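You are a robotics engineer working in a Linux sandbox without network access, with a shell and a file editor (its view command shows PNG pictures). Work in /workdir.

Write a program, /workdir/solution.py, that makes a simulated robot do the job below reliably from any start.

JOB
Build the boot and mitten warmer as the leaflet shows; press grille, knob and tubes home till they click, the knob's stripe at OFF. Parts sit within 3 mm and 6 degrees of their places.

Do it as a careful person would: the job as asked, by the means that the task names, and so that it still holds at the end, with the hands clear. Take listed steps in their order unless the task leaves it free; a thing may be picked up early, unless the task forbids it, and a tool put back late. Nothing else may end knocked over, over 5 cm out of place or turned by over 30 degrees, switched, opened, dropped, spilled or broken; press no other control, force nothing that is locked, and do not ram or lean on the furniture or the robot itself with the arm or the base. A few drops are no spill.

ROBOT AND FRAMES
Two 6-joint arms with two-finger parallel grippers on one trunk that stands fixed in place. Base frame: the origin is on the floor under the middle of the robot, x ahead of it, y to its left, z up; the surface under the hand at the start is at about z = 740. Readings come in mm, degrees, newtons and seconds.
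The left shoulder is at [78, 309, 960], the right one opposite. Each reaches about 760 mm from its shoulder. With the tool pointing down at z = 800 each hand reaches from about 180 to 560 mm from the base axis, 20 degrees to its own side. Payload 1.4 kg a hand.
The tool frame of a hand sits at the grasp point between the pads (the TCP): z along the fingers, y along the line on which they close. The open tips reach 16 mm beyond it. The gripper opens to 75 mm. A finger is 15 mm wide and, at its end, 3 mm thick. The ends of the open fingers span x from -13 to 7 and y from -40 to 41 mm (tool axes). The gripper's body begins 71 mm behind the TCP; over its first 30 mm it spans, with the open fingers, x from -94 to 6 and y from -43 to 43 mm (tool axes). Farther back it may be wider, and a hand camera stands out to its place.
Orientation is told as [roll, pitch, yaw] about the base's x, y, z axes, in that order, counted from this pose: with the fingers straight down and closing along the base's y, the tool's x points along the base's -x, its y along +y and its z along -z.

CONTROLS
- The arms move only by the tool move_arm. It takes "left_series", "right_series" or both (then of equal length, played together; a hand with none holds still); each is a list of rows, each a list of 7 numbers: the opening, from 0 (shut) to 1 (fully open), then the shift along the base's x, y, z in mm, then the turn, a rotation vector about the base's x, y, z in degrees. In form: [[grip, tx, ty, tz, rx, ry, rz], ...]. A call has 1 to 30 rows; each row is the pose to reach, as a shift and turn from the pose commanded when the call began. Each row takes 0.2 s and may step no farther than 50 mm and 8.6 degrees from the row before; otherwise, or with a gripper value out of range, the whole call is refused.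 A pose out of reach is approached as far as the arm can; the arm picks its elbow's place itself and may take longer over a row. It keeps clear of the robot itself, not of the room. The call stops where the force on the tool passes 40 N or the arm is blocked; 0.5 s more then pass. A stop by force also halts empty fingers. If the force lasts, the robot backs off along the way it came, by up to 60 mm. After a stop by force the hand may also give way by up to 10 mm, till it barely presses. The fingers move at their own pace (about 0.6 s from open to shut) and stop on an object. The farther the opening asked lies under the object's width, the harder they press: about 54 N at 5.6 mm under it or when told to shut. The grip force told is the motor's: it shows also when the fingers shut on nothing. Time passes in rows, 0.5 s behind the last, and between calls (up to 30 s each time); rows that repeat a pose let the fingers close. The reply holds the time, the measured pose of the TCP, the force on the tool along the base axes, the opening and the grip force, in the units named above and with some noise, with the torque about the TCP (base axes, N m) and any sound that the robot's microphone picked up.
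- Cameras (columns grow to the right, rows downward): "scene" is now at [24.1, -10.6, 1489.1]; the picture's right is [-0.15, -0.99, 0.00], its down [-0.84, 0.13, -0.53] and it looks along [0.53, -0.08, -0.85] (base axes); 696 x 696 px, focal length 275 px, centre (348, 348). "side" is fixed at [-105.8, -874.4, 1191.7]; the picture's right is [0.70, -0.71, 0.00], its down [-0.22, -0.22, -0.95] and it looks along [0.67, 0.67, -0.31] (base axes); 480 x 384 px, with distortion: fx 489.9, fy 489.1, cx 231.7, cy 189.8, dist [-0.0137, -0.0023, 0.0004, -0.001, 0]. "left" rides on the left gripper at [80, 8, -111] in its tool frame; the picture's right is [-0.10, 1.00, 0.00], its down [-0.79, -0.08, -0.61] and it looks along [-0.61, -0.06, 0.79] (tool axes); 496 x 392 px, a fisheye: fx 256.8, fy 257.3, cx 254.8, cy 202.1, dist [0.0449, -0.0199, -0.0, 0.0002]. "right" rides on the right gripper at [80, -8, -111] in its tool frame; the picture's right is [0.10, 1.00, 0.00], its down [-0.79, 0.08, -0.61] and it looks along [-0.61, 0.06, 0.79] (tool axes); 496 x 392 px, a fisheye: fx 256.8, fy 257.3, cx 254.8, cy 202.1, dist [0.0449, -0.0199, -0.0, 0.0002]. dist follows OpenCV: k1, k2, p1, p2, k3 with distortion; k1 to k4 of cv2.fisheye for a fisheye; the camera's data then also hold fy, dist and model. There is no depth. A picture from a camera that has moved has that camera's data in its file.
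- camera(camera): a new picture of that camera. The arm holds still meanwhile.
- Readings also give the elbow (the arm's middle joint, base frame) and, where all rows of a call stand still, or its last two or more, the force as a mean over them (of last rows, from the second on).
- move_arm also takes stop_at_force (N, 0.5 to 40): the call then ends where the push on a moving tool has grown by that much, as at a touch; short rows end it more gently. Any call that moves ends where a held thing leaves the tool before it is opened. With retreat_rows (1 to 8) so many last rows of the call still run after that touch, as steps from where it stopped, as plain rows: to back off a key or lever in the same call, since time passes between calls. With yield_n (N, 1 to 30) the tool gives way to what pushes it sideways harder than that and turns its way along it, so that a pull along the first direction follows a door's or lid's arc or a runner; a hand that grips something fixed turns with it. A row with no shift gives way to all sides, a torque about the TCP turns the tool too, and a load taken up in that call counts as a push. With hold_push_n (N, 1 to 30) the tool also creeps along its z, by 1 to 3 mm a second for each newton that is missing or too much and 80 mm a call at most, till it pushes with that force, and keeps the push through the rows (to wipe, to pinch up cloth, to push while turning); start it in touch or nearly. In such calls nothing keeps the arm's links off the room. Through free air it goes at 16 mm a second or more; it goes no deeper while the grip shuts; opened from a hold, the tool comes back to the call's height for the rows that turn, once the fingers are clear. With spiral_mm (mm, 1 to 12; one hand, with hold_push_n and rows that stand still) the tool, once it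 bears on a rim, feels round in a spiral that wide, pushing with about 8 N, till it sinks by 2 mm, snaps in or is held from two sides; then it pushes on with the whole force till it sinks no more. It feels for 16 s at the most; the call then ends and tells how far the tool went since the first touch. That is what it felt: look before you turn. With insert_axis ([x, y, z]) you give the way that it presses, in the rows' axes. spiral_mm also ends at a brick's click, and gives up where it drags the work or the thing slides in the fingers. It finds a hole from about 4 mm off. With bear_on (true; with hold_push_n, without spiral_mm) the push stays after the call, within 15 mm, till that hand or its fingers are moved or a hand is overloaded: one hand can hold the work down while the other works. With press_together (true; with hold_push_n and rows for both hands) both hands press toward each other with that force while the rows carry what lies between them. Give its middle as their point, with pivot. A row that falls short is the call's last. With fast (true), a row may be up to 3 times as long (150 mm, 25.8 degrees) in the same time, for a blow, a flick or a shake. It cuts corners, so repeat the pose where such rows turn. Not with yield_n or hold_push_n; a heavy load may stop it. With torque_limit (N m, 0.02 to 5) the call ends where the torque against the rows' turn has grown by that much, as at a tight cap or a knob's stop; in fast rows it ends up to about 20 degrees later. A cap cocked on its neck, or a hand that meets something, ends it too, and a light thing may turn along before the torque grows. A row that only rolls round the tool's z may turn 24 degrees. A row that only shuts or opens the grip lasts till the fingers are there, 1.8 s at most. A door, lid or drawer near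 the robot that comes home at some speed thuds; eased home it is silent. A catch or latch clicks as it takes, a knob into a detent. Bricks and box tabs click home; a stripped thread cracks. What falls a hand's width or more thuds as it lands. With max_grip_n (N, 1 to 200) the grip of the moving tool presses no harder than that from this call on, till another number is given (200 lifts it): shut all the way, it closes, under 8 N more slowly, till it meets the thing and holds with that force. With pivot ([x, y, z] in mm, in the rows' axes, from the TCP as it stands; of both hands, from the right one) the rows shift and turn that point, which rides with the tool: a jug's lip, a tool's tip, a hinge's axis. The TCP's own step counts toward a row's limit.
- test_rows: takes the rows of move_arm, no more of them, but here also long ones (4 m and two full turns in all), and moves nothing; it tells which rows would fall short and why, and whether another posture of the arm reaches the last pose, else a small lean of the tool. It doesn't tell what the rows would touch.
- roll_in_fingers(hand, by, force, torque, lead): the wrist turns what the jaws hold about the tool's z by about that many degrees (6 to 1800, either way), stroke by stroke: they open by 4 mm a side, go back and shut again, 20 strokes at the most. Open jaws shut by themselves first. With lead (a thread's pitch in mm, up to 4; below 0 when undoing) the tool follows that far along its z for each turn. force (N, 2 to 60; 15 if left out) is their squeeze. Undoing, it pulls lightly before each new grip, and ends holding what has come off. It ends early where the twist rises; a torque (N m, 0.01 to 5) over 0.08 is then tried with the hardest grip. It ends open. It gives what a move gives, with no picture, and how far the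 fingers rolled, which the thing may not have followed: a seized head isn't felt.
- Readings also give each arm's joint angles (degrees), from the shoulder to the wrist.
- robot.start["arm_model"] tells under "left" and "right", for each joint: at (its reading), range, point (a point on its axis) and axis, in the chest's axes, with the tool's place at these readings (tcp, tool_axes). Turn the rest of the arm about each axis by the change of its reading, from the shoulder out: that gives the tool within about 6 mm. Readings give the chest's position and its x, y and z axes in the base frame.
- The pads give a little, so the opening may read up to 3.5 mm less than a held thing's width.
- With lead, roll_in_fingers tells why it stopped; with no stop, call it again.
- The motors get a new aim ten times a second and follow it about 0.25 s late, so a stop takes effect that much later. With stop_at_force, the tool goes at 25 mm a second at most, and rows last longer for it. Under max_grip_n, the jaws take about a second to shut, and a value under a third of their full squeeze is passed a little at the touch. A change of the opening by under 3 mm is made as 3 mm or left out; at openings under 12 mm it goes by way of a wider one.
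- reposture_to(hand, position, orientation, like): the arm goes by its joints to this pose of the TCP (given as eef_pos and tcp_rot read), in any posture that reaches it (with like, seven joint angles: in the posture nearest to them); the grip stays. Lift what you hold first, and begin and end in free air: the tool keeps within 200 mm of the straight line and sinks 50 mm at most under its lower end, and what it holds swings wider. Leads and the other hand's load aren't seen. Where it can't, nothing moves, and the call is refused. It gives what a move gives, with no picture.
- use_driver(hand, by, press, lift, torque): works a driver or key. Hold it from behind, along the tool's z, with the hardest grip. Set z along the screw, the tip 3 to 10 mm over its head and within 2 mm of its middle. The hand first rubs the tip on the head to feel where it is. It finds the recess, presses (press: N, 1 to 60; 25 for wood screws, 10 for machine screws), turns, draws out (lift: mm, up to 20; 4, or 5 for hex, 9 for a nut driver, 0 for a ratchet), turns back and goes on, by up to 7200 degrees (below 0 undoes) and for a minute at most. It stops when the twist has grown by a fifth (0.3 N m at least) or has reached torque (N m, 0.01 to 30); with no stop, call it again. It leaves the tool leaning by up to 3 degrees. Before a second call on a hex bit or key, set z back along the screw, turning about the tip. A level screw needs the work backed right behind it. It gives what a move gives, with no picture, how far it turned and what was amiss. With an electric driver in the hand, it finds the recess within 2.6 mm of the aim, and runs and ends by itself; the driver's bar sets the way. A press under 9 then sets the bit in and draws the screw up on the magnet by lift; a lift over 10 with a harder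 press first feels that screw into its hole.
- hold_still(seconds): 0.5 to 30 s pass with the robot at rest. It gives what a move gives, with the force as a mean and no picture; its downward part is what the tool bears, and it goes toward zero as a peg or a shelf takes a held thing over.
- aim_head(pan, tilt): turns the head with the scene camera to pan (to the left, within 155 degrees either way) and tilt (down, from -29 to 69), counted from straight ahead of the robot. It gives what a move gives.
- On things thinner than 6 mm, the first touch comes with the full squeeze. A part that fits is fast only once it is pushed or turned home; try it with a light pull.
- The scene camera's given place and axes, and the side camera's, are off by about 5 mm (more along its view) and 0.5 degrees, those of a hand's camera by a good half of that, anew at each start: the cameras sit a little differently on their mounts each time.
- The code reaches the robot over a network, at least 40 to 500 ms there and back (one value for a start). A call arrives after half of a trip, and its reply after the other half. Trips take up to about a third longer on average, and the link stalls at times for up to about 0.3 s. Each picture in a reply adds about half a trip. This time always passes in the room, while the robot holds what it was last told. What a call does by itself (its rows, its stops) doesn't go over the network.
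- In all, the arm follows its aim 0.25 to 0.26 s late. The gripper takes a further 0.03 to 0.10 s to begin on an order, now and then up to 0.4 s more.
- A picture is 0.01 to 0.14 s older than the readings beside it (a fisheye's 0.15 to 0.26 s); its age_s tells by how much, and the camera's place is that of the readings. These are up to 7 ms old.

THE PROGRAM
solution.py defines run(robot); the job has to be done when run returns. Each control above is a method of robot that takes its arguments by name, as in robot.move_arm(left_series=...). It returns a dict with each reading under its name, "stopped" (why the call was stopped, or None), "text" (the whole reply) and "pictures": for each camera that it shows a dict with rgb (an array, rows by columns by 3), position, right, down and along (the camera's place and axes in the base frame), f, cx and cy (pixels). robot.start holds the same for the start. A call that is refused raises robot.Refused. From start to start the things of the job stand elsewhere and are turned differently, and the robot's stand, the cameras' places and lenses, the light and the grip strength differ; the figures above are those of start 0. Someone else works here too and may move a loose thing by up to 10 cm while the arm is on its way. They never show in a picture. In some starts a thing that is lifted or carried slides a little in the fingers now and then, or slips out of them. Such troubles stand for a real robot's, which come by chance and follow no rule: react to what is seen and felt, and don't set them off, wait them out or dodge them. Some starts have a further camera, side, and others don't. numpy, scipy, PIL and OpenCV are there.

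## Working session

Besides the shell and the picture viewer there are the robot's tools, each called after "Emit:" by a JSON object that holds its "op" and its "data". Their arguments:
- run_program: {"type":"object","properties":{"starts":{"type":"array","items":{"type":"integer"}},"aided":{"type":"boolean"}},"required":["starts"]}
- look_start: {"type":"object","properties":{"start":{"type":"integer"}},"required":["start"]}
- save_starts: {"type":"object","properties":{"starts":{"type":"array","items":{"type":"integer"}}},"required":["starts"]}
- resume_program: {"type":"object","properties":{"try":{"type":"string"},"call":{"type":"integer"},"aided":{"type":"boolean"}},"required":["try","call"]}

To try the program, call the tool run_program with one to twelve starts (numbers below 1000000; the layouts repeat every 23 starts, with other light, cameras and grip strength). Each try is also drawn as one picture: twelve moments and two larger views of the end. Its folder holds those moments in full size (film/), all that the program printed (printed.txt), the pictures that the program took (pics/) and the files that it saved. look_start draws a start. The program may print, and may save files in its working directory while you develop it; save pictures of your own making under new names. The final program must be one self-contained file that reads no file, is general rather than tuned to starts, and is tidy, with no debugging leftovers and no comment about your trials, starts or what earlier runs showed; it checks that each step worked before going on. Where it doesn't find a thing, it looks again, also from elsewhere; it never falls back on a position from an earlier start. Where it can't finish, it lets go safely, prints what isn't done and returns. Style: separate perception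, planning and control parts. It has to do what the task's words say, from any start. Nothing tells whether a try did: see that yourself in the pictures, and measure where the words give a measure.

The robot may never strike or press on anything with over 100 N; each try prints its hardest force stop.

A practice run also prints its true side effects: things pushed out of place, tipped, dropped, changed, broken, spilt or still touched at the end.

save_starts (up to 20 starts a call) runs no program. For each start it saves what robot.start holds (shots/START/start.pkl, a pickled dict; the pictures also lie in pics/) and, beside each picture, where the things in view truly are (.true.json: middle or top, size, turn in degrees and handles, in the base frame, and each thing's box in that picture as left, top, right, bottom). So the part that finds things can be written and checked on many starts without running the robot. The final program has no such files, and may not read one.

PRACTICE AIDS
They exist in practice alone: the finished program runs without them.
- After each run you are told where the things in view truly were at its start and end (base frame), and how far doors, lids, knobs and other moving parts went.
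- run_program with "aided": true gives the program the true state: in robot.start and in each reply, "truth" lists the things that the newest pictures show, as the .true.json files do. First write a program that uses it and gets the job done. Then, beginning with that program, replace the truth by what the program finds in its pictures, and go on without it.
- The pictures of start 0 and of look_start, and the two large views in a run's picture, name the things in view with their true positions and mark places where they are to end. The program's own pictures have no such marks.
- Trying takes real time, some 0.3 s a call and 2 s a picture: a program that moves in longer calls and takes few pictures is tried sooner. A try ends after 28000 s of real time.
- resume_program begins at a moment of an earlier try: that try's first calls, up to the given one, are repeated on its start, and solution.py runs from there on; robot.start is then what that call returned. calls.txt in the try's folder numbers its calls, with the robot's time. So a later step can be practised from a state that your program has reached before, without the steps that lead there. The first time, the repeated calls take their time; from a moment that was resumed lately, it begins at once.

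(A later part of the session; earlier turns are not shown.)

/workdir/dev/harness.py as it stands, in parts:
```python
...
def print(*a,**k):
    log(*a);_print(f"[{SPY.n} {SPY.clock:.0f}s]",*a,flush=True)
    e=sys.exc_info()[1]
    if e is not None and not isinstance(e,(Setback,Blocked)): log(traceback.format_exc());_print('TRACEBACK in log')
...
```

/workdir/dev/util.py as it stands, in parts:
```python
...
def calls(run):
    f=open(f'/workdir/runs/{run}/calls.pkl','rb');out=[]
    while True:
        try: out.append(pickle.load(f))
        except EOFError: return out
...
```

View /workdir/view/a.png

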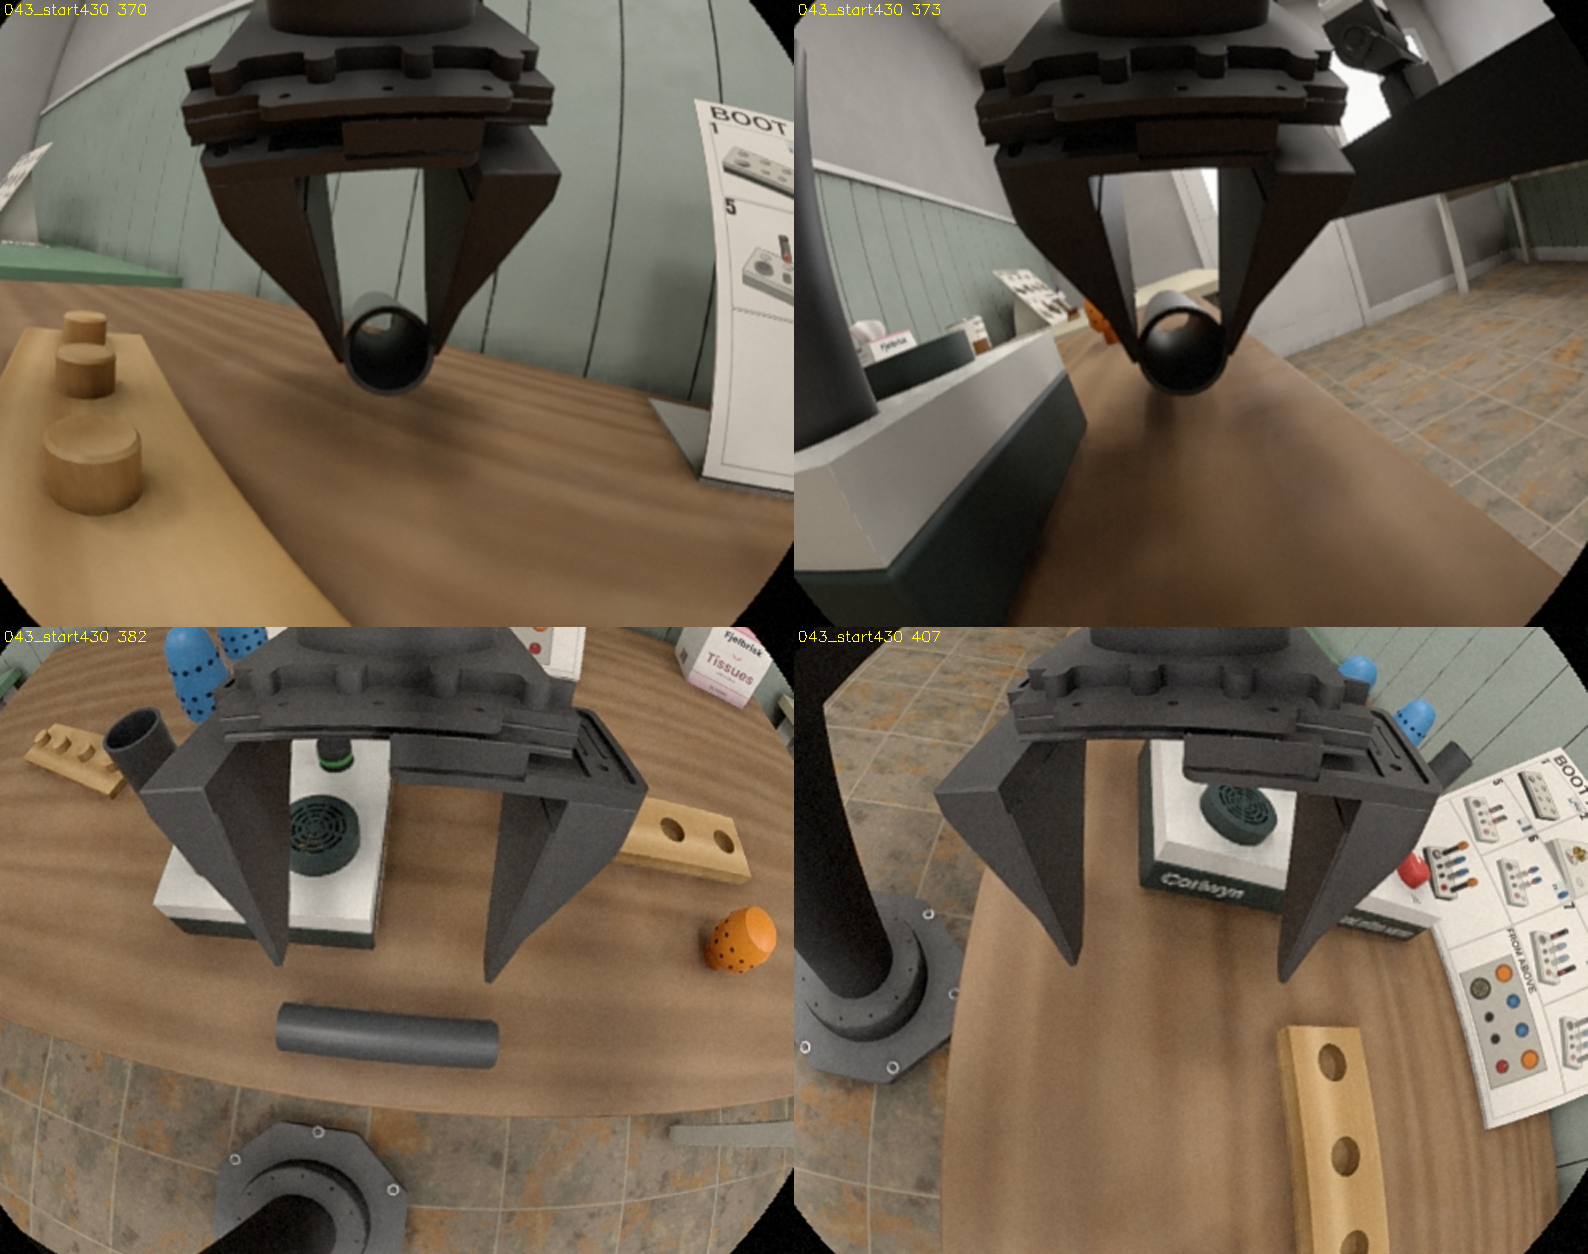

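```bash
cd /workdir/dev && cat > e50.py <<'E'
from util import *
C=calls('043_start430')
for n,(name,kw,rep) in enumerate(C[:410]):
    if isinstance(rep,dict) and rep.get('truth') and (name=='camera' or n==0):
        T=rep['truth'] if isinstance(rep['truth'],list) else rep['truth']['things']
        b=[(t['centre'],t['tilt']) for t in T if t['name']=='boot nozzle']
        if b: print(n,kw.get('camera'),b)
E
python e50.py; grep -n "boot" ../runs/043_start430/log.txt | head -20 | cut -c1-200
```

```text
0 None [([435.0, -432.0, 774.0], 0), ([430.0, -257.0, 774.0], 0)]
3 scene [([435.0, -432.0, 774.0], 0), ([430.0, -257.0, 774.0], 0)]
6 right [([435.0, -432.0, 774.0], 0), ([430.0, -257.0, 774.0], 0)]
9 right [([435.0, -432.0, 774.0], 0), ([430.0, -257.0, 774.0], 0)]
12 right [([435.0, -432.0, 774.0], 0), ([430.0, -257.0, 774.0], 0)]
15 right [([435.0, -432.0, 774.0], 0), ([430.0, -257.0, 774.0], 0)]
18 right [([435.0, -432.0, 774.0], 0), ([430.0, -257.0, 774.0], 0)]
21 right [([435.0, -432.0, 774.0], 0), ([430.0, -257.0, 774.0], 0)]
25 right [([435.0, -432.0, 774.0], 0), ([430.0, -257.0, 774.0], 0)]
32 right [([435.0, -432.0, 774.0], 0), ([430.0, -257.0, 774.0], 0)]
36 right [([435.0, -432.0, 774.0], 0), ([430.0, -257.0, 774.0], 0)]
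44 right [([435.0, -432.0, 774.0], 0), ([430.0, -257.0, 774.0], 0)]
48 left [([435.0, -432.0, 774.0], 0), ([430.0, -257.0, 774.0], 0)]
51 left [([435.0, -432.0, 774.0], 0), ([430.0, -257.0, 774.0], 0)]
54 left [([435.0, -432.0, 774.0], 0), ([430.0, -257.0, 774.0], 0)]
57 left [([435.0, -432.0, 774.0], 0), ([430.0, -257.0, 774.0], 0)]
60 left [([435.0, -432.0, 774.0], 0), ([430.0, -257.0, 774.0], 0)]
63 left [([435.0, -432.0, 774.0], 0), ([430.0, -257.0, 774.0], 0)]
66 left [([435.0, -432.0, 774.0], 0), ([430.0, -257.0, 774.0], 0)]
70 left [([435.0, -432.0, 774.0], 0), ([430.0, -257.0, 774.0], 0)]
75 left [([435.0, -432.0, 774.0], 0), ([430.0, -257.0, 774.0], 0)]
79 left [([435.0, -432.0, 774.0], 0), ([430.0, -257.0, 774.0], 0)]
87 left [([435.0, -432.0, 774.0], 0), ([430.0, -257.0, 774.0], 0)]
91 right [([435.0, -432.0, 774.0], 0), ([430.0, -257.0, 774.0], 0)]
95 right [([435.0, -432.0, 774.0], 0), ([430.0, -257.0, 774.0], 0)]
101 right [([435.0, -432.0, 774.0], 0), ([430.0, -257.0, 774.0], 0)]
104 right [([435.0, -432.0, 774.0], 0), ([430.0, -257.0, 774.0], 0)]
112 right [([435.0, -432.0, 774.0], 0), ([430.0, -257.0, 774.0], 0)]
116 right [([435.0, -432.0, 774.0], 0), ([430.0, -257.0, 774.0], 0)]
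121 right [([435.0, -432.0, 774.0], 0), ([430.0, -257.0, 774.0], 0)]
125 right [([435.0, -432.0, 774.0], 0), ([430.0, -257.0, 774.0], 0)]
133 right [([435.0, -432.0, 774.0], 0), ([430.0, -257.0, 774.0], 0)]
136 right [([435.0, -432.0, 774.0], 0), ([430.0, -257.0, 774.0], 0)]
139 right [([435.0, -432.0, 774.0], 0), ([430.0, -257.0, 774.0], 0)]
143 right [([435.0, -432.0, 774.0], 0), ([430.0, -257.0, 774.0], 0)]
148 right [([435.0, -432.0, 774.0], 0), ([430.0, -257.0, 774.0], 0)]
152 right [([435.0, -432.0, 774.0], 0), ([430.0, -257.0, 774.0], 0)]
162 right [([435.0, -432.0, 774.0], 0), ([430.0, -257.0, 774.0], 0)]
165 right [([435.0, -432.0, 774.0], 0), ([430.0, -257.0, 774.0], 0)]
169 right [([435.0, -432.0, 774.0], 0), ([430.0, -257.0, 774.0], 0)]
174 right [([435.0, -432.0, 774.0], 0), ([430.0, -257.0, 774.0], 0)]
178 right [([435.0, -432.0, 774.0], 0), ([430.0, -257.0, 774.0], 0)]
186 right [([435.0, -432.0, 774.0], 0), ([430.0, -257.0, 774.0], 0)]
190 left [([435.0, -432.0, 774.0], 0), ([430.0, -257.0, 774.0], 0)]
193 left [([435.0, -432.0, 774.0], 0), ([430.0, -257.0, 774.0], 0)]
197 left [([435.0, -432.0, 774.0], 0), ([430.0, -257.0, 774.0], 0)]
202 left [([435.0, -432.0, 774.0], 0), ([430.0, -257.0, 774.0], 0)]
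206 left [([435.0, -432.0, 774.0], 0), ([430.0, -257.0, 774.0], 0)]
214 left [([435.0, -432.0, 774.0], 0), ([430.0, -257.0, 774.0], 0)]
218 left [([435.0, -432.0, 774.0], 0), ([430.0, -257.0, 774.0], 0)]
221 left [([435.0, -432.0, 774.0], 0), ([430.0, -257.0, 774.0], 0)]
225 left [([435.0, -432.0, 774.0], 0), ([430.0, -257.0, 774.0], 0)]
231 left [([435.0, -432.0, 774.0], 0), ([430.0, -257.0, 774.0], 0)]
235 left [([435.0, -432.0, 774.0], 0), ([430.0, -257.0, 774.0], 0)]
241 left [([435.0, -432.0, 774.0], 0), ([430.0, -257.0, 774.0], 0)]
245 left [([435.0, -432.0, 774.0], 0), ([430.0, -257.0, 774.0], 0)]
253 left [([435.0, -432.0, 774.0], 0), ([430.0, -257.0, 774.0], 0)]
257 left [([435.0, -432.0, 774.0], 0), ([430.0, -257.0, 774.0], 0)]
262 left [([435.0, -432.0, 774.0], 0), ([430.0, -257.0, 774.0], 0)]
266 left [([435.0, -432.0, 774.0], 0), ([430.0, -257.0, 774.0], 0)]
276 left [([435.0, -432.0, 774.0], 0), ([430.0, -257.0, 774.0], 0)]
280 right [([435.0, -432.0, 774.0], 0), ([430.0, -257.0, 774.0], 0)]
284 right [([435.0, -432.0, 774.0], 0), ([360.0, -189.0, 774.0], 0)]
289 right [([435.0, -432.0, 774.0], 0), ([360.0, -189.0, 774.0], 0)]
293 right [([435.0, -432.0, 774.0], 0), ([360.0, -189.0, 774.0], 0)]
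300 right [([435.0, -432.0, 774.0], 0), ([360.0, -189.0, 774.0], 0)]
303 right [([435.0, -432.0, 774.0], 0), ([360.0, -189.0, 774.0], 0)]
307 right [([435.0, -432.0, 774.0], 0), ([360.0, -189.0, 774.0], 0)]
312 right [([435.0, -432.0, 774.0], 0), ([360.0, -189.0, 774.0], 0)]
316 right [([435.0, -432.0, 774.0], 0), ([360.0, -189.0, 774.0], 0)]
323 right [([435.0, -432.0, 774.0], 0), ([360.0, -189.0, 774.0], 0)]
327 left [([435.0, -432.0, 774.0], 0), ([360.0, -189.0, 774.0], 0)]
330 left [([435.0, -432.0, 774.0], 0), ([360.0, -189.0, 774.0], 0)]
333 left [([435.0, -432.0, 774.0], 0), ([360.0, -189.0, 774.0], 0)]
337 left [([435.0, -432.0, 774.0], 0), ([360.0, -189.0, 774.0], 0)]
342 left [([435.0, -432.0, 774.0], 0), ([360.0, -189.0, 774.0], 0)]
346 left [([435.0, -432.0, 774.0], 0), ([360.0, -189.0, 774.0], 0)]
354 left [([435.0, -432.0, 774.0], 0), ([360.0, -189.0, 774.0], 0)]
358 left [([435.0, -432.0, 774.0], 0), ([360.0, -189.0, 774.0], 0)]
361 left [([435.0, -432.0, 774.0], 0), ([360.0, -189.0, 774.0], 0)]
365 left [([435.0, -432.0, 774.0], 0), ([360.0, -189.0, 774.0], 0)]
370 left [([435.0, -432.0, 774.0], 0), ([360.0, -189.0, 774.0], 0)]
373 left [([435.0, -432.0, 774.0], 0), ([302.0, -1760.0, 33.0], 73)]
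382 right [([435.0, -432.0, 774.0], 0), ([291.0, -1809.0, 23.0], 90)]
386 right [([435.0, -432.0, 774.0], 0), ([291.0, -1809.0, 23.0], 90)]
391 right [([435.0, -432.0, 774.0], 0), ([291.0, -1809.0, 23.0], 90)]
395 right [([435.0, -432.0, 774.0], 0), ([291.0, -1809.0, 23.0], 90)]
404 right [([435.0, -432.0, 774.0], 0), ([291.0, -1809.0, 23.0], 90)]
407 right [([435.0, -432.0, 774.0], 0), ([291.0, -1809.0, 23.0], 90)]
79:[112   234]  measure: boot nozzle True sup 0.82 vis 0.72 moved 2.3mm 0.1d [ 437.1 -434.9  775.2] lean 0 ERR [ 2.8 -3.5  1.2] tilt est 0 true 0 
104:[139   289]  measure: boot nozzle None  [ 432.6 -258.1  774.3] lean 0 ERR [ 2.2 -1.8  0.3] tilt est 0 true 0 
105:[139   289]  measure: boot nozzle True sup 0.76 vis 0.68 moved 4.5mm 0.2d [ 433.7 -432.2  776.6] lean 0 ERR [ 0.7 -0.9  2.6] tilt est 0 true 0 
237:[280   615]  measure: boot nozzle True sup 0.95 vis 0.95 moved 2.3mm 0.0d [ 431.5 -256.3  775.2] lean 0 ERR [ 0.8 -0.2  1.2] tilt est 0 true 0 
341:[382   836]  measure: boot nozzle False sup 0.00 vis 0.37 moved 0.0mm 0.0d [ 431.5 -256.3  775.2] lean 0 ERR [ -3.5 174.4   1.2] tilt est 0 true 0 
363:[404   886] supply ======== boot nozzle (real 1303s, 87 pics)
364:[404   886]  next_move: boot nozzle right cost 2.3 sure True from [ 432. -256.  775.] lean 25 roll -0 to (-111.0, 38.0) lean 25 hold -0 open 57 
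366:[407   892]  find: boot nozzle False  
367:[407   892]  measure: boot nozzle False sup 0.08 vis 1.00 moved 2.7mm 0.2d [ 431.5 -256.3  775.2] lean 0 ERR [ -3.5 175.    1.2] tilt est 0 true 0 
368:[407   892]  find: boot nozzle False  
369:[407   892] Setback: the boot nozzle is not where it was.
371:[407   892] supply ======== boot nozzle (real 1317s, 88 pics)
372:[407   892]  next_move: boot nozzle right cost 2.4 sure True from [ 434. -432.  777.] lean 25 roll -0 to (-111.0, 38.0) lean 25 hold -0 open 57 
374:[410   897]  find: boot nozzle False  
375:[410   897]  find: boot nozzle False  
376:[410   897]  measure: boot nozzle True sup 0.81 vis 1.00 moved 1.4mm 0.1d [ 433.1 -432.7  777.7] lean 0 ERR [ 0.7 -1.4  3.7] tilt est 0 true 0 
378:[410   897]  next_move: boot nozzle right cost 2.4 sure True from [ 433. -433.  778.] lean 25 roll -0 to (-111.0, 38.0) lean 25 hold -0 open 57 
380:[414   905]  measure: boot nozzle True sup 0.79 vis 1.00 moved 2.8mm 1.7d [ 434.7 -432.4  775.4] lean 2 ERR [ 2.3 -1.1  1.4] tilt est 2 true 0 
394:[430   936]   measure_seated: boot nozzle True sup 0.82 vis 0.82 moved 0.4mm 0.1d lean 0.2 ERR [ 0.7 -1.6  0.3] tilt est 0 true 0 
395:[430   936] supply ======== boot nozzle (real 1376s, 93 pics)
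```

```bash
cd /workdir && cat src/f_perception.py
```

```text
# ======================================================================================
# Perception: keeping the world model up to date
# ======================================================================================

BRIGHT_INSIDE = np.ones(3)


def area_around(point, reach):
    return np.array([point[:2] - reach, point[:2] + reach]).clip(*WORK_AREA)


def shows_top(view, pose):
    """Whether a view is steep enough for reading the stripe on the knob."""
    return unit(view.eye - origin(pose)) @ pose[:3, 2] > 0.5


def read_stripe(view, pose):
    """The knob's pose turned so that its x axis runs along the stripe; None if none is seen."""
    def paleness(frames, x, y):
        points = apply(frames, np.stack(grid(x, y, KNOB.length / 2 + 0.5), -1))
        pixels = view.pixels(points)
        free = 1 - view.sample(view.hidden, pixels)
        return view.sample(view.rgb, pixels)[..., 1:].mean(-1) * free

    guesses = pose @ turn(2, np.arange(0, 360, 3) * DEG)
    profile = paleness(guesses, np.arange(5.0, 12.5), [-0.7, 0.7]).mean(1)
    usual = np.median(profile)
    if profile.max() < 1.25 * usual + 10:
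        return None
    pose = guesses[profile.argmax()]
    along, across = np.arange(4.0, 12.1), np.arange(-3.6, 3.7, 0.3)
    noise = 0.5 * view.pixel_size(origin(pose))
    for _ in range(2):
        pale = paleness(pose, along, across).reshape(len(along), -1) - usual
        pale = (pale - 0.3 * pale.max(1, keepdims=True)).clip(0) + 1e-6
        weights = np.r_[np.minimum(2 * pale.max(1) / pale.max(), 1) / noise, 1 / 0.8]
        middles = np.r_[pale @ across / pale.sum(1), 0]
        pose = pose @ turn(2, np.arctan(np.polyfit(np.r_[along, 0], middles, 1, w=weights)[0]))
    return pose


def by_its_band(view, pose):
    """The pose of a fallen cartridge, turned so that its green band is on its upper half."""
    axis, heights = pose[:3, 2], np.arange(-14, 15)
    facing = unit(np.cross(np.cross(axis, view.eye - origin(pose)), axis))
    points = origin(pose) + CARTRIDGE.radius * facing + np.outer(heights, axis)
    red, green, _ = view.sample(view.rgb, view.pixels(points)).T
    return pose if heights[(green - red).argmax()] >= 0 else pose @ turn(0, np.pi)


def leeway(shape, pose):
    """The covariance of a thing's pose as found from afar, given the ways in which it can lie."""
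    if shape is LEAFLET:
        return variances((15, 15, 1), (0, 1, 4))
    if isinstance(shape, Block):
        return carried_over(variances((20, 6, 0.7), (0, 0, 4)), pose, origin(pose))
    if np.abs(pose[2, 2]) > 0.9:
        return variances((6, 6, 1.5), (0.3, 0.3, 0))
    spin, slide = np.r_[0, 0, 0, pose[:3, 2]], np.r_[pose[:3, 2], 0, 0, 0] * 18 * (shape in TUBES)
    kept = np.eye(6) - np.outer(spin, spin)
    return kept @ variances((6, 6, 4), (5, 5, 6)) @ kept + np.outer(slide, slide)


class Perception:
    GOOD_MATCH = 0.4

    def __init__(self, robot, arms, world, calibration):
        self.robot, self.arms, self.world, self.calibration = robot, arms, world, calibration
        self.table_colours = {name: [] for name in ("scene", *MIRROR)}
        self.finger_looks = dict.fromkeys(MIRROR, 0)
        self.decoys = []            # shapes and poses that proved to be something else

    # ---- taking pictures ----

    def look(self, name):
        """A new view from a camera, calibrated on the base where that shows in it."""
        if name in MIRROR:
            self.arms[name].settle()
        picture = self.robot.camera(camera=name)["pictures"][name]
        if name == "scene":
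            told = shift(picture["position"])
            axes = np.array([picture["right"], picture["down"], picture["along"]]).T
            told[:3, :3] = Rotation.from_matrix(axes).as_matrix()
            camera = partial(self.calibration.scene_camera, told)
        else:
            arm = self.arms[name]
            self.calibration.note_posture(name, arm.q)
            camera = partial(self.calibration.hand_camera, name, arm.q, arm.play)
        view = View(picture, camera())
        if name in MIRROR and self.finger_looks[name] < 3:
            self.calibrate_on_fingers(view, camera, self.arms[name])
        self.hide_arms(view, name)
        colours = self.table_colours[name]
        seen = view.table_colour(self.world.solids())
        if seen is not None:
            colours.append(seen)
        view.balance(np.median(colours, 0) if colours else TABLE_RGB)
        view.shows_base = self.calibrate_on_base(view, camera, name)
        if view.shows_base and name in MIRROR:
            view.mark_rims(*BASE.contours(self.world.base.pose, view.eye))
        return view

    def hide_arms(self, view, name):
        for side, arm in self.arms.items():
            if side == name:
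                Fingers(arm.width).hide(view, arm.tool())
            else:
                centres, radii = self.calibration.link_balls(side, arm.q)
                view.hide_balls(centres, radii + 15)
                centres, radii = hand_balls(side, arm.width)
                view.hide_balls(apply(arm.tool(), centres), radii + 12)

    def calibrate_on_fingers(self, view, camera, arm):
        def appears(x):
            tool = self.calibration.tool(arm.side, arm.q, arm.play, x)
            return view.pose @ inverse(camera(x)) @ tool

        fit = fit_pose([view], Fingers(arm.width), arm.tool(), variances(5, 0.6),
                       reaches=(9, 6, 4, 2, 2), contrast=-BRIGHT_INSIDE)
        if fit.support > 0.6:
            self.calibration.observe(appears, fit.pose, fit.covariance + variances(0.3, 0.2))
            self.finger_looks[arm.side] += 1
            view.pose = camera()

    def calibrate_on_base(self, view, camera, name):
        """Corrects the calibration by how the base appears; tells whether it was seen."""
        def appears(x):
            return view.pose @ inverse(camera(x)) @ self.calibration.base(x)

        def fit_base():
            start = self.world.base.pose
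            doubt = self.calibration.uncertainty(appears)
            rough = np.trace(doubt[3:, 3:]) > (1.5 * DEG) ** 2 and name in MIRROR
            if rough:
                start = self.turned_to_fit(view, start, origin(self.arms[name].tool()))
            return fit_pose([view], BASE, start, 9 * doubt + variances(3, 0.5),
                            self.world.solids([self.world.base]), (7, 5, 3, 2, 2), BRIGHT_INSIDE)

        fit = None
        if self.world.base.pose is not None:
            points = BASE.outline(self.world.base.pose, view.eye)[0]
            shown = view.sees(points, self.world.solids([self.world.base])).mean()
            steepness = unit(view.eye - origin(self.world.base.pose))[2]
            if shown < 0.2 or steepness < 0.2:
                return False
            fit = fit_base()
        if fit is None or fit.support < 0.5:
            if not self.find_base(view):
                return False
            fit = fit_base()
            if fit.support < 0.5:
                return False
        covariance = fit.covariance + variances(0.1, 0.03)
        if self.calibration.surprise(appears, fit.pose, covariance) > 7:
            self.calibration.doubt_base(10, 2)
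        self.calibration.observe(appears, fit.pose, covariance)
        self.world.place_base(self.calibration.base())
        view.pose = camera()
        return True

    @staticmethod
    def turned_to_fit(view, pose, pivot):
        """The base's pose, turned about the hand until its outline lies on the white plate."""
        light = cv2.GaussianBlur(view.rgb.min(2), (0, 0), 2)
        for span, step in ((7.5, 1.5), (1.5, 0.5)):
            angles = np.arange(-span, span + 0.1, step) * DEG
            turns = twist(np.stack(grid(0, 0, 0, angles, angles, angles), -1))
            poses = shift(pivot) @ turns @ shift(-pivot) @ pose
            outwards = 3 * np.cross(BASE.directions, UP)
            inner, outer = (view.pixels(apply(poses, (BASE.points + way)[::3]))
                            for way in (-outwards, outwards))
            free = (1 - view.sample(view.hidden, inner)) * (1 - view.sample(view.hidden, outer))
            steps = np.clip(view.sample(light, inner) - view.sample(light, outer), -40, 40)
            pose = poses[(steps * free).sum(1).argmax()]
        return pose

    def find_base(self, view):
        last = self.world.base.pose
        area = WORK_AREA if last is None else area_around(origin(last), 130)
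        stances = BASE.stances()
        if last is not None:
            stances = stances[np.abs(wrap(heading_of(stances) - heading_of(last))) < 60 * DEG]
        score, pose = search(view, BASE, stances, self.world.spots(area, 8), view.hidden, 8)
        if score < self.GOOD_MATCH:
            return False
        fit = fit_pose([view], BASE, pose, variances((10, 10, 0), (0, 0, 5)),
                       reaches=(8, 5, 3, 2, 2), contrast=BRIGHT_INSIDE)
        if fit.support < 0.45:
            return False
        self.calibration.move_base(BASE.on_table(fit.pose))
        if last is not None:
            self.calibration.doubt_base(15, 3)
        self.world.place_base(self.calibration.base())
        return True

    # ---- loose things ----

    def find_table(self, view):
        x, y = np.meshgrid(*(np.arange(a, b, 5) for a, b in WORK_AREA.T))
        spots = np.stack([x, y, np.full(x.shape, TABLE_HEIGHT)], -1)
        wood = view.sample(view.likeness("table") * (1 - view.hidden), view.pixels(spots))
        wood = cv2.morphologyEx(np.uint8(wood > 0.6), cv2.MORPH_OPEN, np.ones((7, 7)))
        _, labels, stats, _ = cv2.connectedComponentsWithStats(wood)
        large = 1 + np.flatnonzero(stats[1:, cv2.CC_STAT_AREA] > 1000)
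        points = np.float32(spots[np.isin(labels, large)][:, :2])
        if len(points):
            self.world.table_edge = cv2.approxPolyDP(cv2.convexHull(points), 6, True)[:, 0]

    def claimed(self, view, thing, on_base=False):
        """An image that marks what is hidden or is known to show something else.

        For a thing on the base, the top of that is left free but for its holes.
        """
        base, blocked = self.world.base, np.zeros_like(view.hidden)
        if on_base:
            view.cover(blocked, apply(base.pose, filled(BASE.hulls[0])), 1)
            view.cover(blocked, apply(base.pose, BASE.points), -1)
            for hole in BASE.points[BASE.outer_count:].reshape(-1, 40, 3):
                view.cover(blocked, apply(base.pose, hole), 1)
        others = [(other.shape, other.pose)
                  for other in self.world.known([thing, base] if on_base else [thing])
                  if isinstance(thing.shape, Block) or other.shape not in (TUBE_BOARD, NOZZLE_RACK)]
        decoys = [decoy for decoy in self.decoys if decoy[0] is thing.shape and thing.pose is None]
        for shape, pose in others + decoys:
            for hull in shape.hulls:
                view.cover(blocked, apply(pose, hull if len(hull) > 8 else filled(hull)), 1)
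        return np.maximum(blocked, view.hidden)

    def is_there(self, view, thing):
        """Whether a thing still is where it is believed to be; None if the view cannot tell."""
        shifts = np.stack(grid(np.arange(-8, 9, 2.0), np.arange(-8, 9, 2.0), 0), -1)
        if view.sees(origin(thing.pose)[None] + thing.shape.seeds).mean() < 0.5:
            return None
        on_base = isinstance(thing.shape, Kind) and self.world.over_base([origin(thing.pose)])[0]
        blocked = self.claimed(view, thing, on_base)
        scores, shown = match(view, thing.shape, thing.pose, shifts, blocked, 1)
        if shown[len(shown) // 2] < 0.6:
            return True if scores.max() > self.GOOD_MATCH else None
        return bool(scores.max() > 0.25)

    def best_match(self, view, thing, area, fallen):
        """The best score and pose for a thing in an area; fallen, it may also be on the base."""
        shape = thing.shape
        step = 8 if not isinstance(shape, Kind) else 4 if shape in TUBES else 2.5
        spots = self.world.spots(area, step, 8)
        if isinstance(shape, Kind):
            spots = spots[within_reach(spots)]
        if view.fisheye is not None:
            spots = spots[np.linalg.norm(spots + TABLE_HEIGHT * UP - view.eye, axis=1) < 480]
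        blocked = self.claimed(view, thing)
        searches = [(shape.stances(), spots, blocked, 0.0)]
        if fallen and isinstance(shape, Kind):
            spots = self.world.raised(spots)
            searches.append((shape.fallen_stances(), spots, blocked, 0.03))
            spots, blocked = spots[self.world.over_base(spots)], self.claimed(view, thing, True)
            handicap = 0.3 if shape.colour == "grey" else 0.1
            searches += [(shape.stances(), spots, blocked, handicap),
                         (shape.fallen_stances(), spots, blocked, handicap + 0.03)]
        best = (0.0, None)
        for stances, spots, blocked, handicap in searches:
            if len(stances) and len(spots):
                score, pose = search(view, shape, stances, spots, blocked, step)
                best = (score - handicap, pose) if score - handicap > best[0] else best
        return best

    def find(self, view, thing, area, fallen=False):
        """Searches an area for a thing, also for it fallen over; tells whether it was found."""
        shape = thing.shape
        score, pose = self.best_match(view, thing, area, fallen)
        if score < (0.25 if isinstance(shape, Block) else self.GOOD_MATCH):
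            return False
        doubt, solids = leeway(shape, pose), self.world.solids([thing])
        if isinstance(shape, Block):
            pose = fit_widely([view], shape, pose, doubt, solids).pose
        elif view.fisheye is None:
            level = np.diag([1, 1, 0.3, 0.3, 0.3, 1] if isinstance(shape, Kind) else np.ones(6))
            pose = fit_pose([view], shape, pose, level @ doubt @ level, solids, (3, 2, 2)).pose
        turned = read_stripe(view, pose) if shape is KNOB else None
        thing.rest_at(pose if turned is None else turned)
        thing.foot_odds = 0.0
        return True

    def take_stock(self, view, fallen=False):
        """Checks the loose things that a view shows, and searches it for moved and lost ones."""
        order = (LEAFLET, IMPELLER, KNOB, MITTEN, BOOT, GRILLE, SHORT_TUBE, LONG_TUBE, CARTRIDGE,
                 NOZZLE_RACK, TUBE_BOARD)
        things = self.world.fixtures + self.world.loose()
        things.sort(key=lambda thing: order.index(thing.shape))
        from_afar = view.fisheye is None
        moved = {thing: thing.pose for thing in things if thing.pose is not None
                 and (from_afar or np.linalg.norm(origin(thing.pose) - view.eye) < 380)
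                 and self.is_there(view, thing) is False}
        for thing in moved:
            thing.pose = None
        for thing in things:
            if thing in moved:
                if not self.find(view, thing, area_around(origin(moved[thing]), 130), True):
                    thing.pose = moved[thing]
            elif thing.pose is None and (from_afar or isinstance(thing.shape, Kind)):
                nearby = thing.last_place is not None and self.find(
                    view, thing, area_around(thing.last_place, 150), True)
                if not nearby:
                    self.find(view, thing, WORK_AREA, fallen)
        if from_afar:
            self.tell_boards_apart()

    def tell_boards_apart(self):
        """The two boards look alike from afar; the tubes' one is the one nearer to them."""
        boards = [thing for thing in self.world.fixtures if thing.shape is not LEAFLET]
        tubes = [origin(part.pose) for part in self.world.loose()
                 if part.shape in TUBES and part.pose is not None]
        if len(tubes) == 4 and all(board.pose is not None for board in boards):
            boards.sort(key=lambda board: np.linalg.norm(origin(board.pose) - np.mean(tubes, 0)))
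            for board, shape in zip(boards, (TUBE_BOARD, NOZZLE_RACK)):
                board.pose, board.shape = shape.on_table(board.pose), shape

    def measure(self, view, thing):
        """Measures a loose thing from close by; tells whether it is there, None if hidden."""
        solids, wide = self.world.solids([thing]), leeway(thing.shape, thing.pose)
        if view.trace(thing.shape, thing.pose, solids)[3] < 0.3:
            return None
        lying = abs(thing.pose[2, 2]) < 0.5
        if thing.doubt is None:
            fit = fit_widely([view], thing.shape, thing.pose, wide, solids)
        else:
            fit = fit_near_or_far(view, thing.shape, thing.pose, thing.doubt, wide, solids)
        if lying and thing.shape in NOZZLES:
            end_for_end = fit.pose @ shift(0, 0, 2 * thing.shape.holds.mean()) @ turn(0, np.pi)
            fit = max(fit, fit_widely([view], thing.shape, end_for_end, wide, solids),
                      key=lambda option: option.support)
        if fit.support < 0.45:
            return False
        if isinstance(thing.shape, Block):
            thing.pose = thing.shape.on_table(fit.pose)
            return True
        if lying and thing.shape in TUBES:
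            expected, doubt = self.world.resting(thing.shape, fit.pose)
            rested = fit_pose([view], thing.shape, fit.pose, doubt, solids, (3, 2, 2),
                              expected=expected)
            fit = rested if rested.support > fit.support - 0.1 else fit
        pose = spun_like(fit.pose, thing.pose)
        if lying and thing.shape is CARTRIDGE:
            pose = by_its_band(view, pose)
        if thing.shape is KNOB and shows_top(view, pose):
            pose = read_stripe(view, pose)
            if pose is None:
                return False
        thing.pose = pose
        thing.doubt = 4 * fit.covariance + variances(1.5 * view.pixel_size(origin(pose)), 0.4)
        return True

    def study(self, view, part):
        """Measures a part, searching the view if it has moved, and then the things next to it."""
        self.take_stock(view)
        if not self.measure(view, part):
            believed, gone = part.pose, self.is_there(view, part) is False
            part.lose()
            if not (self.find(view, part, area_around(part.last_place, 130), True)
                    and self.measure(view, part)):
                if gone:
                    self.decoys.append((part.shape, believed))
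                part.pose = None if gone else believed
                return False
        for thing in self.world.loose() + self.world.fixtures:
            if thing is not part and thing.pose is not None and thing.shape is not LEAFLET:
                if min(solid.distance(origin(part.pose)) for solid in thing.solids()) < 110:
                    self.measure(view, thing)
        return True

    # ---- parts in the hand and on the base ----

    def measure_held(self, view, part, tool, grasps):
        """The tool's pose in the frame of the part that it holds, found near one of some
        earlier ones; None if the part is not seen."""
        def fit_near(pose):
            near, far = (carried_over(variances((mm, 0.6, mm), (0.7, degrees, 0.7)),
                                      tool @ shift(PINCH), origin(pose))
                         for mm, degrees in ((1.3, 1.5), (6, 7)))
            return fit_near_or_far(view, part.shape, pose, near, far), pose

        fit, pose = max(map(fit_near, tool @ inverse(np.array(grasps))), key=lambda f: f[0].support)
        if fit.support < 0.45:
            return None
        pose = spun_like(fit.pose, pose)
        turned = read_stripe(view, pose) if part.shape is KNOB and shows_top(view, pose) else None
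        if turned is not None and turned[:3, 0] @ pose[:3, 0] > 0.9:
            pose = turned
        return inverse(pose) @ tool

    def measure_seated(self, view, part):
        """Measures a built-in part; tells whether it is in its seat, None if the view cannot."""
        goal = spun_like(self.world.goal(part.seat), part.pose)
        solids = self.world.solids([part])
        lean = 2.5 if part.shape in TUBES and not part.clicked else 0.5
        prior = carried_over(variances((0.6, 0.6, 0.3 if part.clicked else 1.0), (lean, lean, 0)),
                             goal @ shift(0, 0, -part.shape.length / 2), origin(goal))
        fit = fit_pose([view], part.shape, goal, prior, solids, (5, 3, 2, 2))
        if fit.visible < 0.2:
            return None
        _, pixels, normals, _ = view.trace(part.shape, fit.pose, solids)
        colour = view.likeness(SHADES.get(part.shape.colour, part.shape.colour))
        if (fit.support < 0.4 or view.sample(colour, pixels - 3 * normals).mean() < 0.5
                or difference(goal, fit.pose)[2] > 3.5):
            return False
        if part.shape in TUBES:
            part.pose = spun_like(fit.pose, part.pose)
        if part.shape is KNOB:
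            top = apply(goal, 11 * spokes(16) + KNOB.length / 2 * UP)
            in_view = shows_top(view, goal) and view.sees(top, solids).all()
            turned = read_stripe(view, fit.pose) if in_view else None
            if turned is None:
                return None
            part.pose = spun_like(goal, turned)
        return True

    def find_stuck(self, view, part, seat):
        """Looks for a part that has stuck on its way into a seat; tells whether it is there."""
        pose = shift(0, 0, seat.depth / 2) @ self.world.goal(seat)
        fit = fit_widely([view], part.shape, pose, variances((1.5, 1.5, seat.depth / 2), (3, 3, 0)),
                         self.world.solids([part]))
        part.rest_at(spun_like(fit.pose, pose))
        return fit.support > 0.6
```

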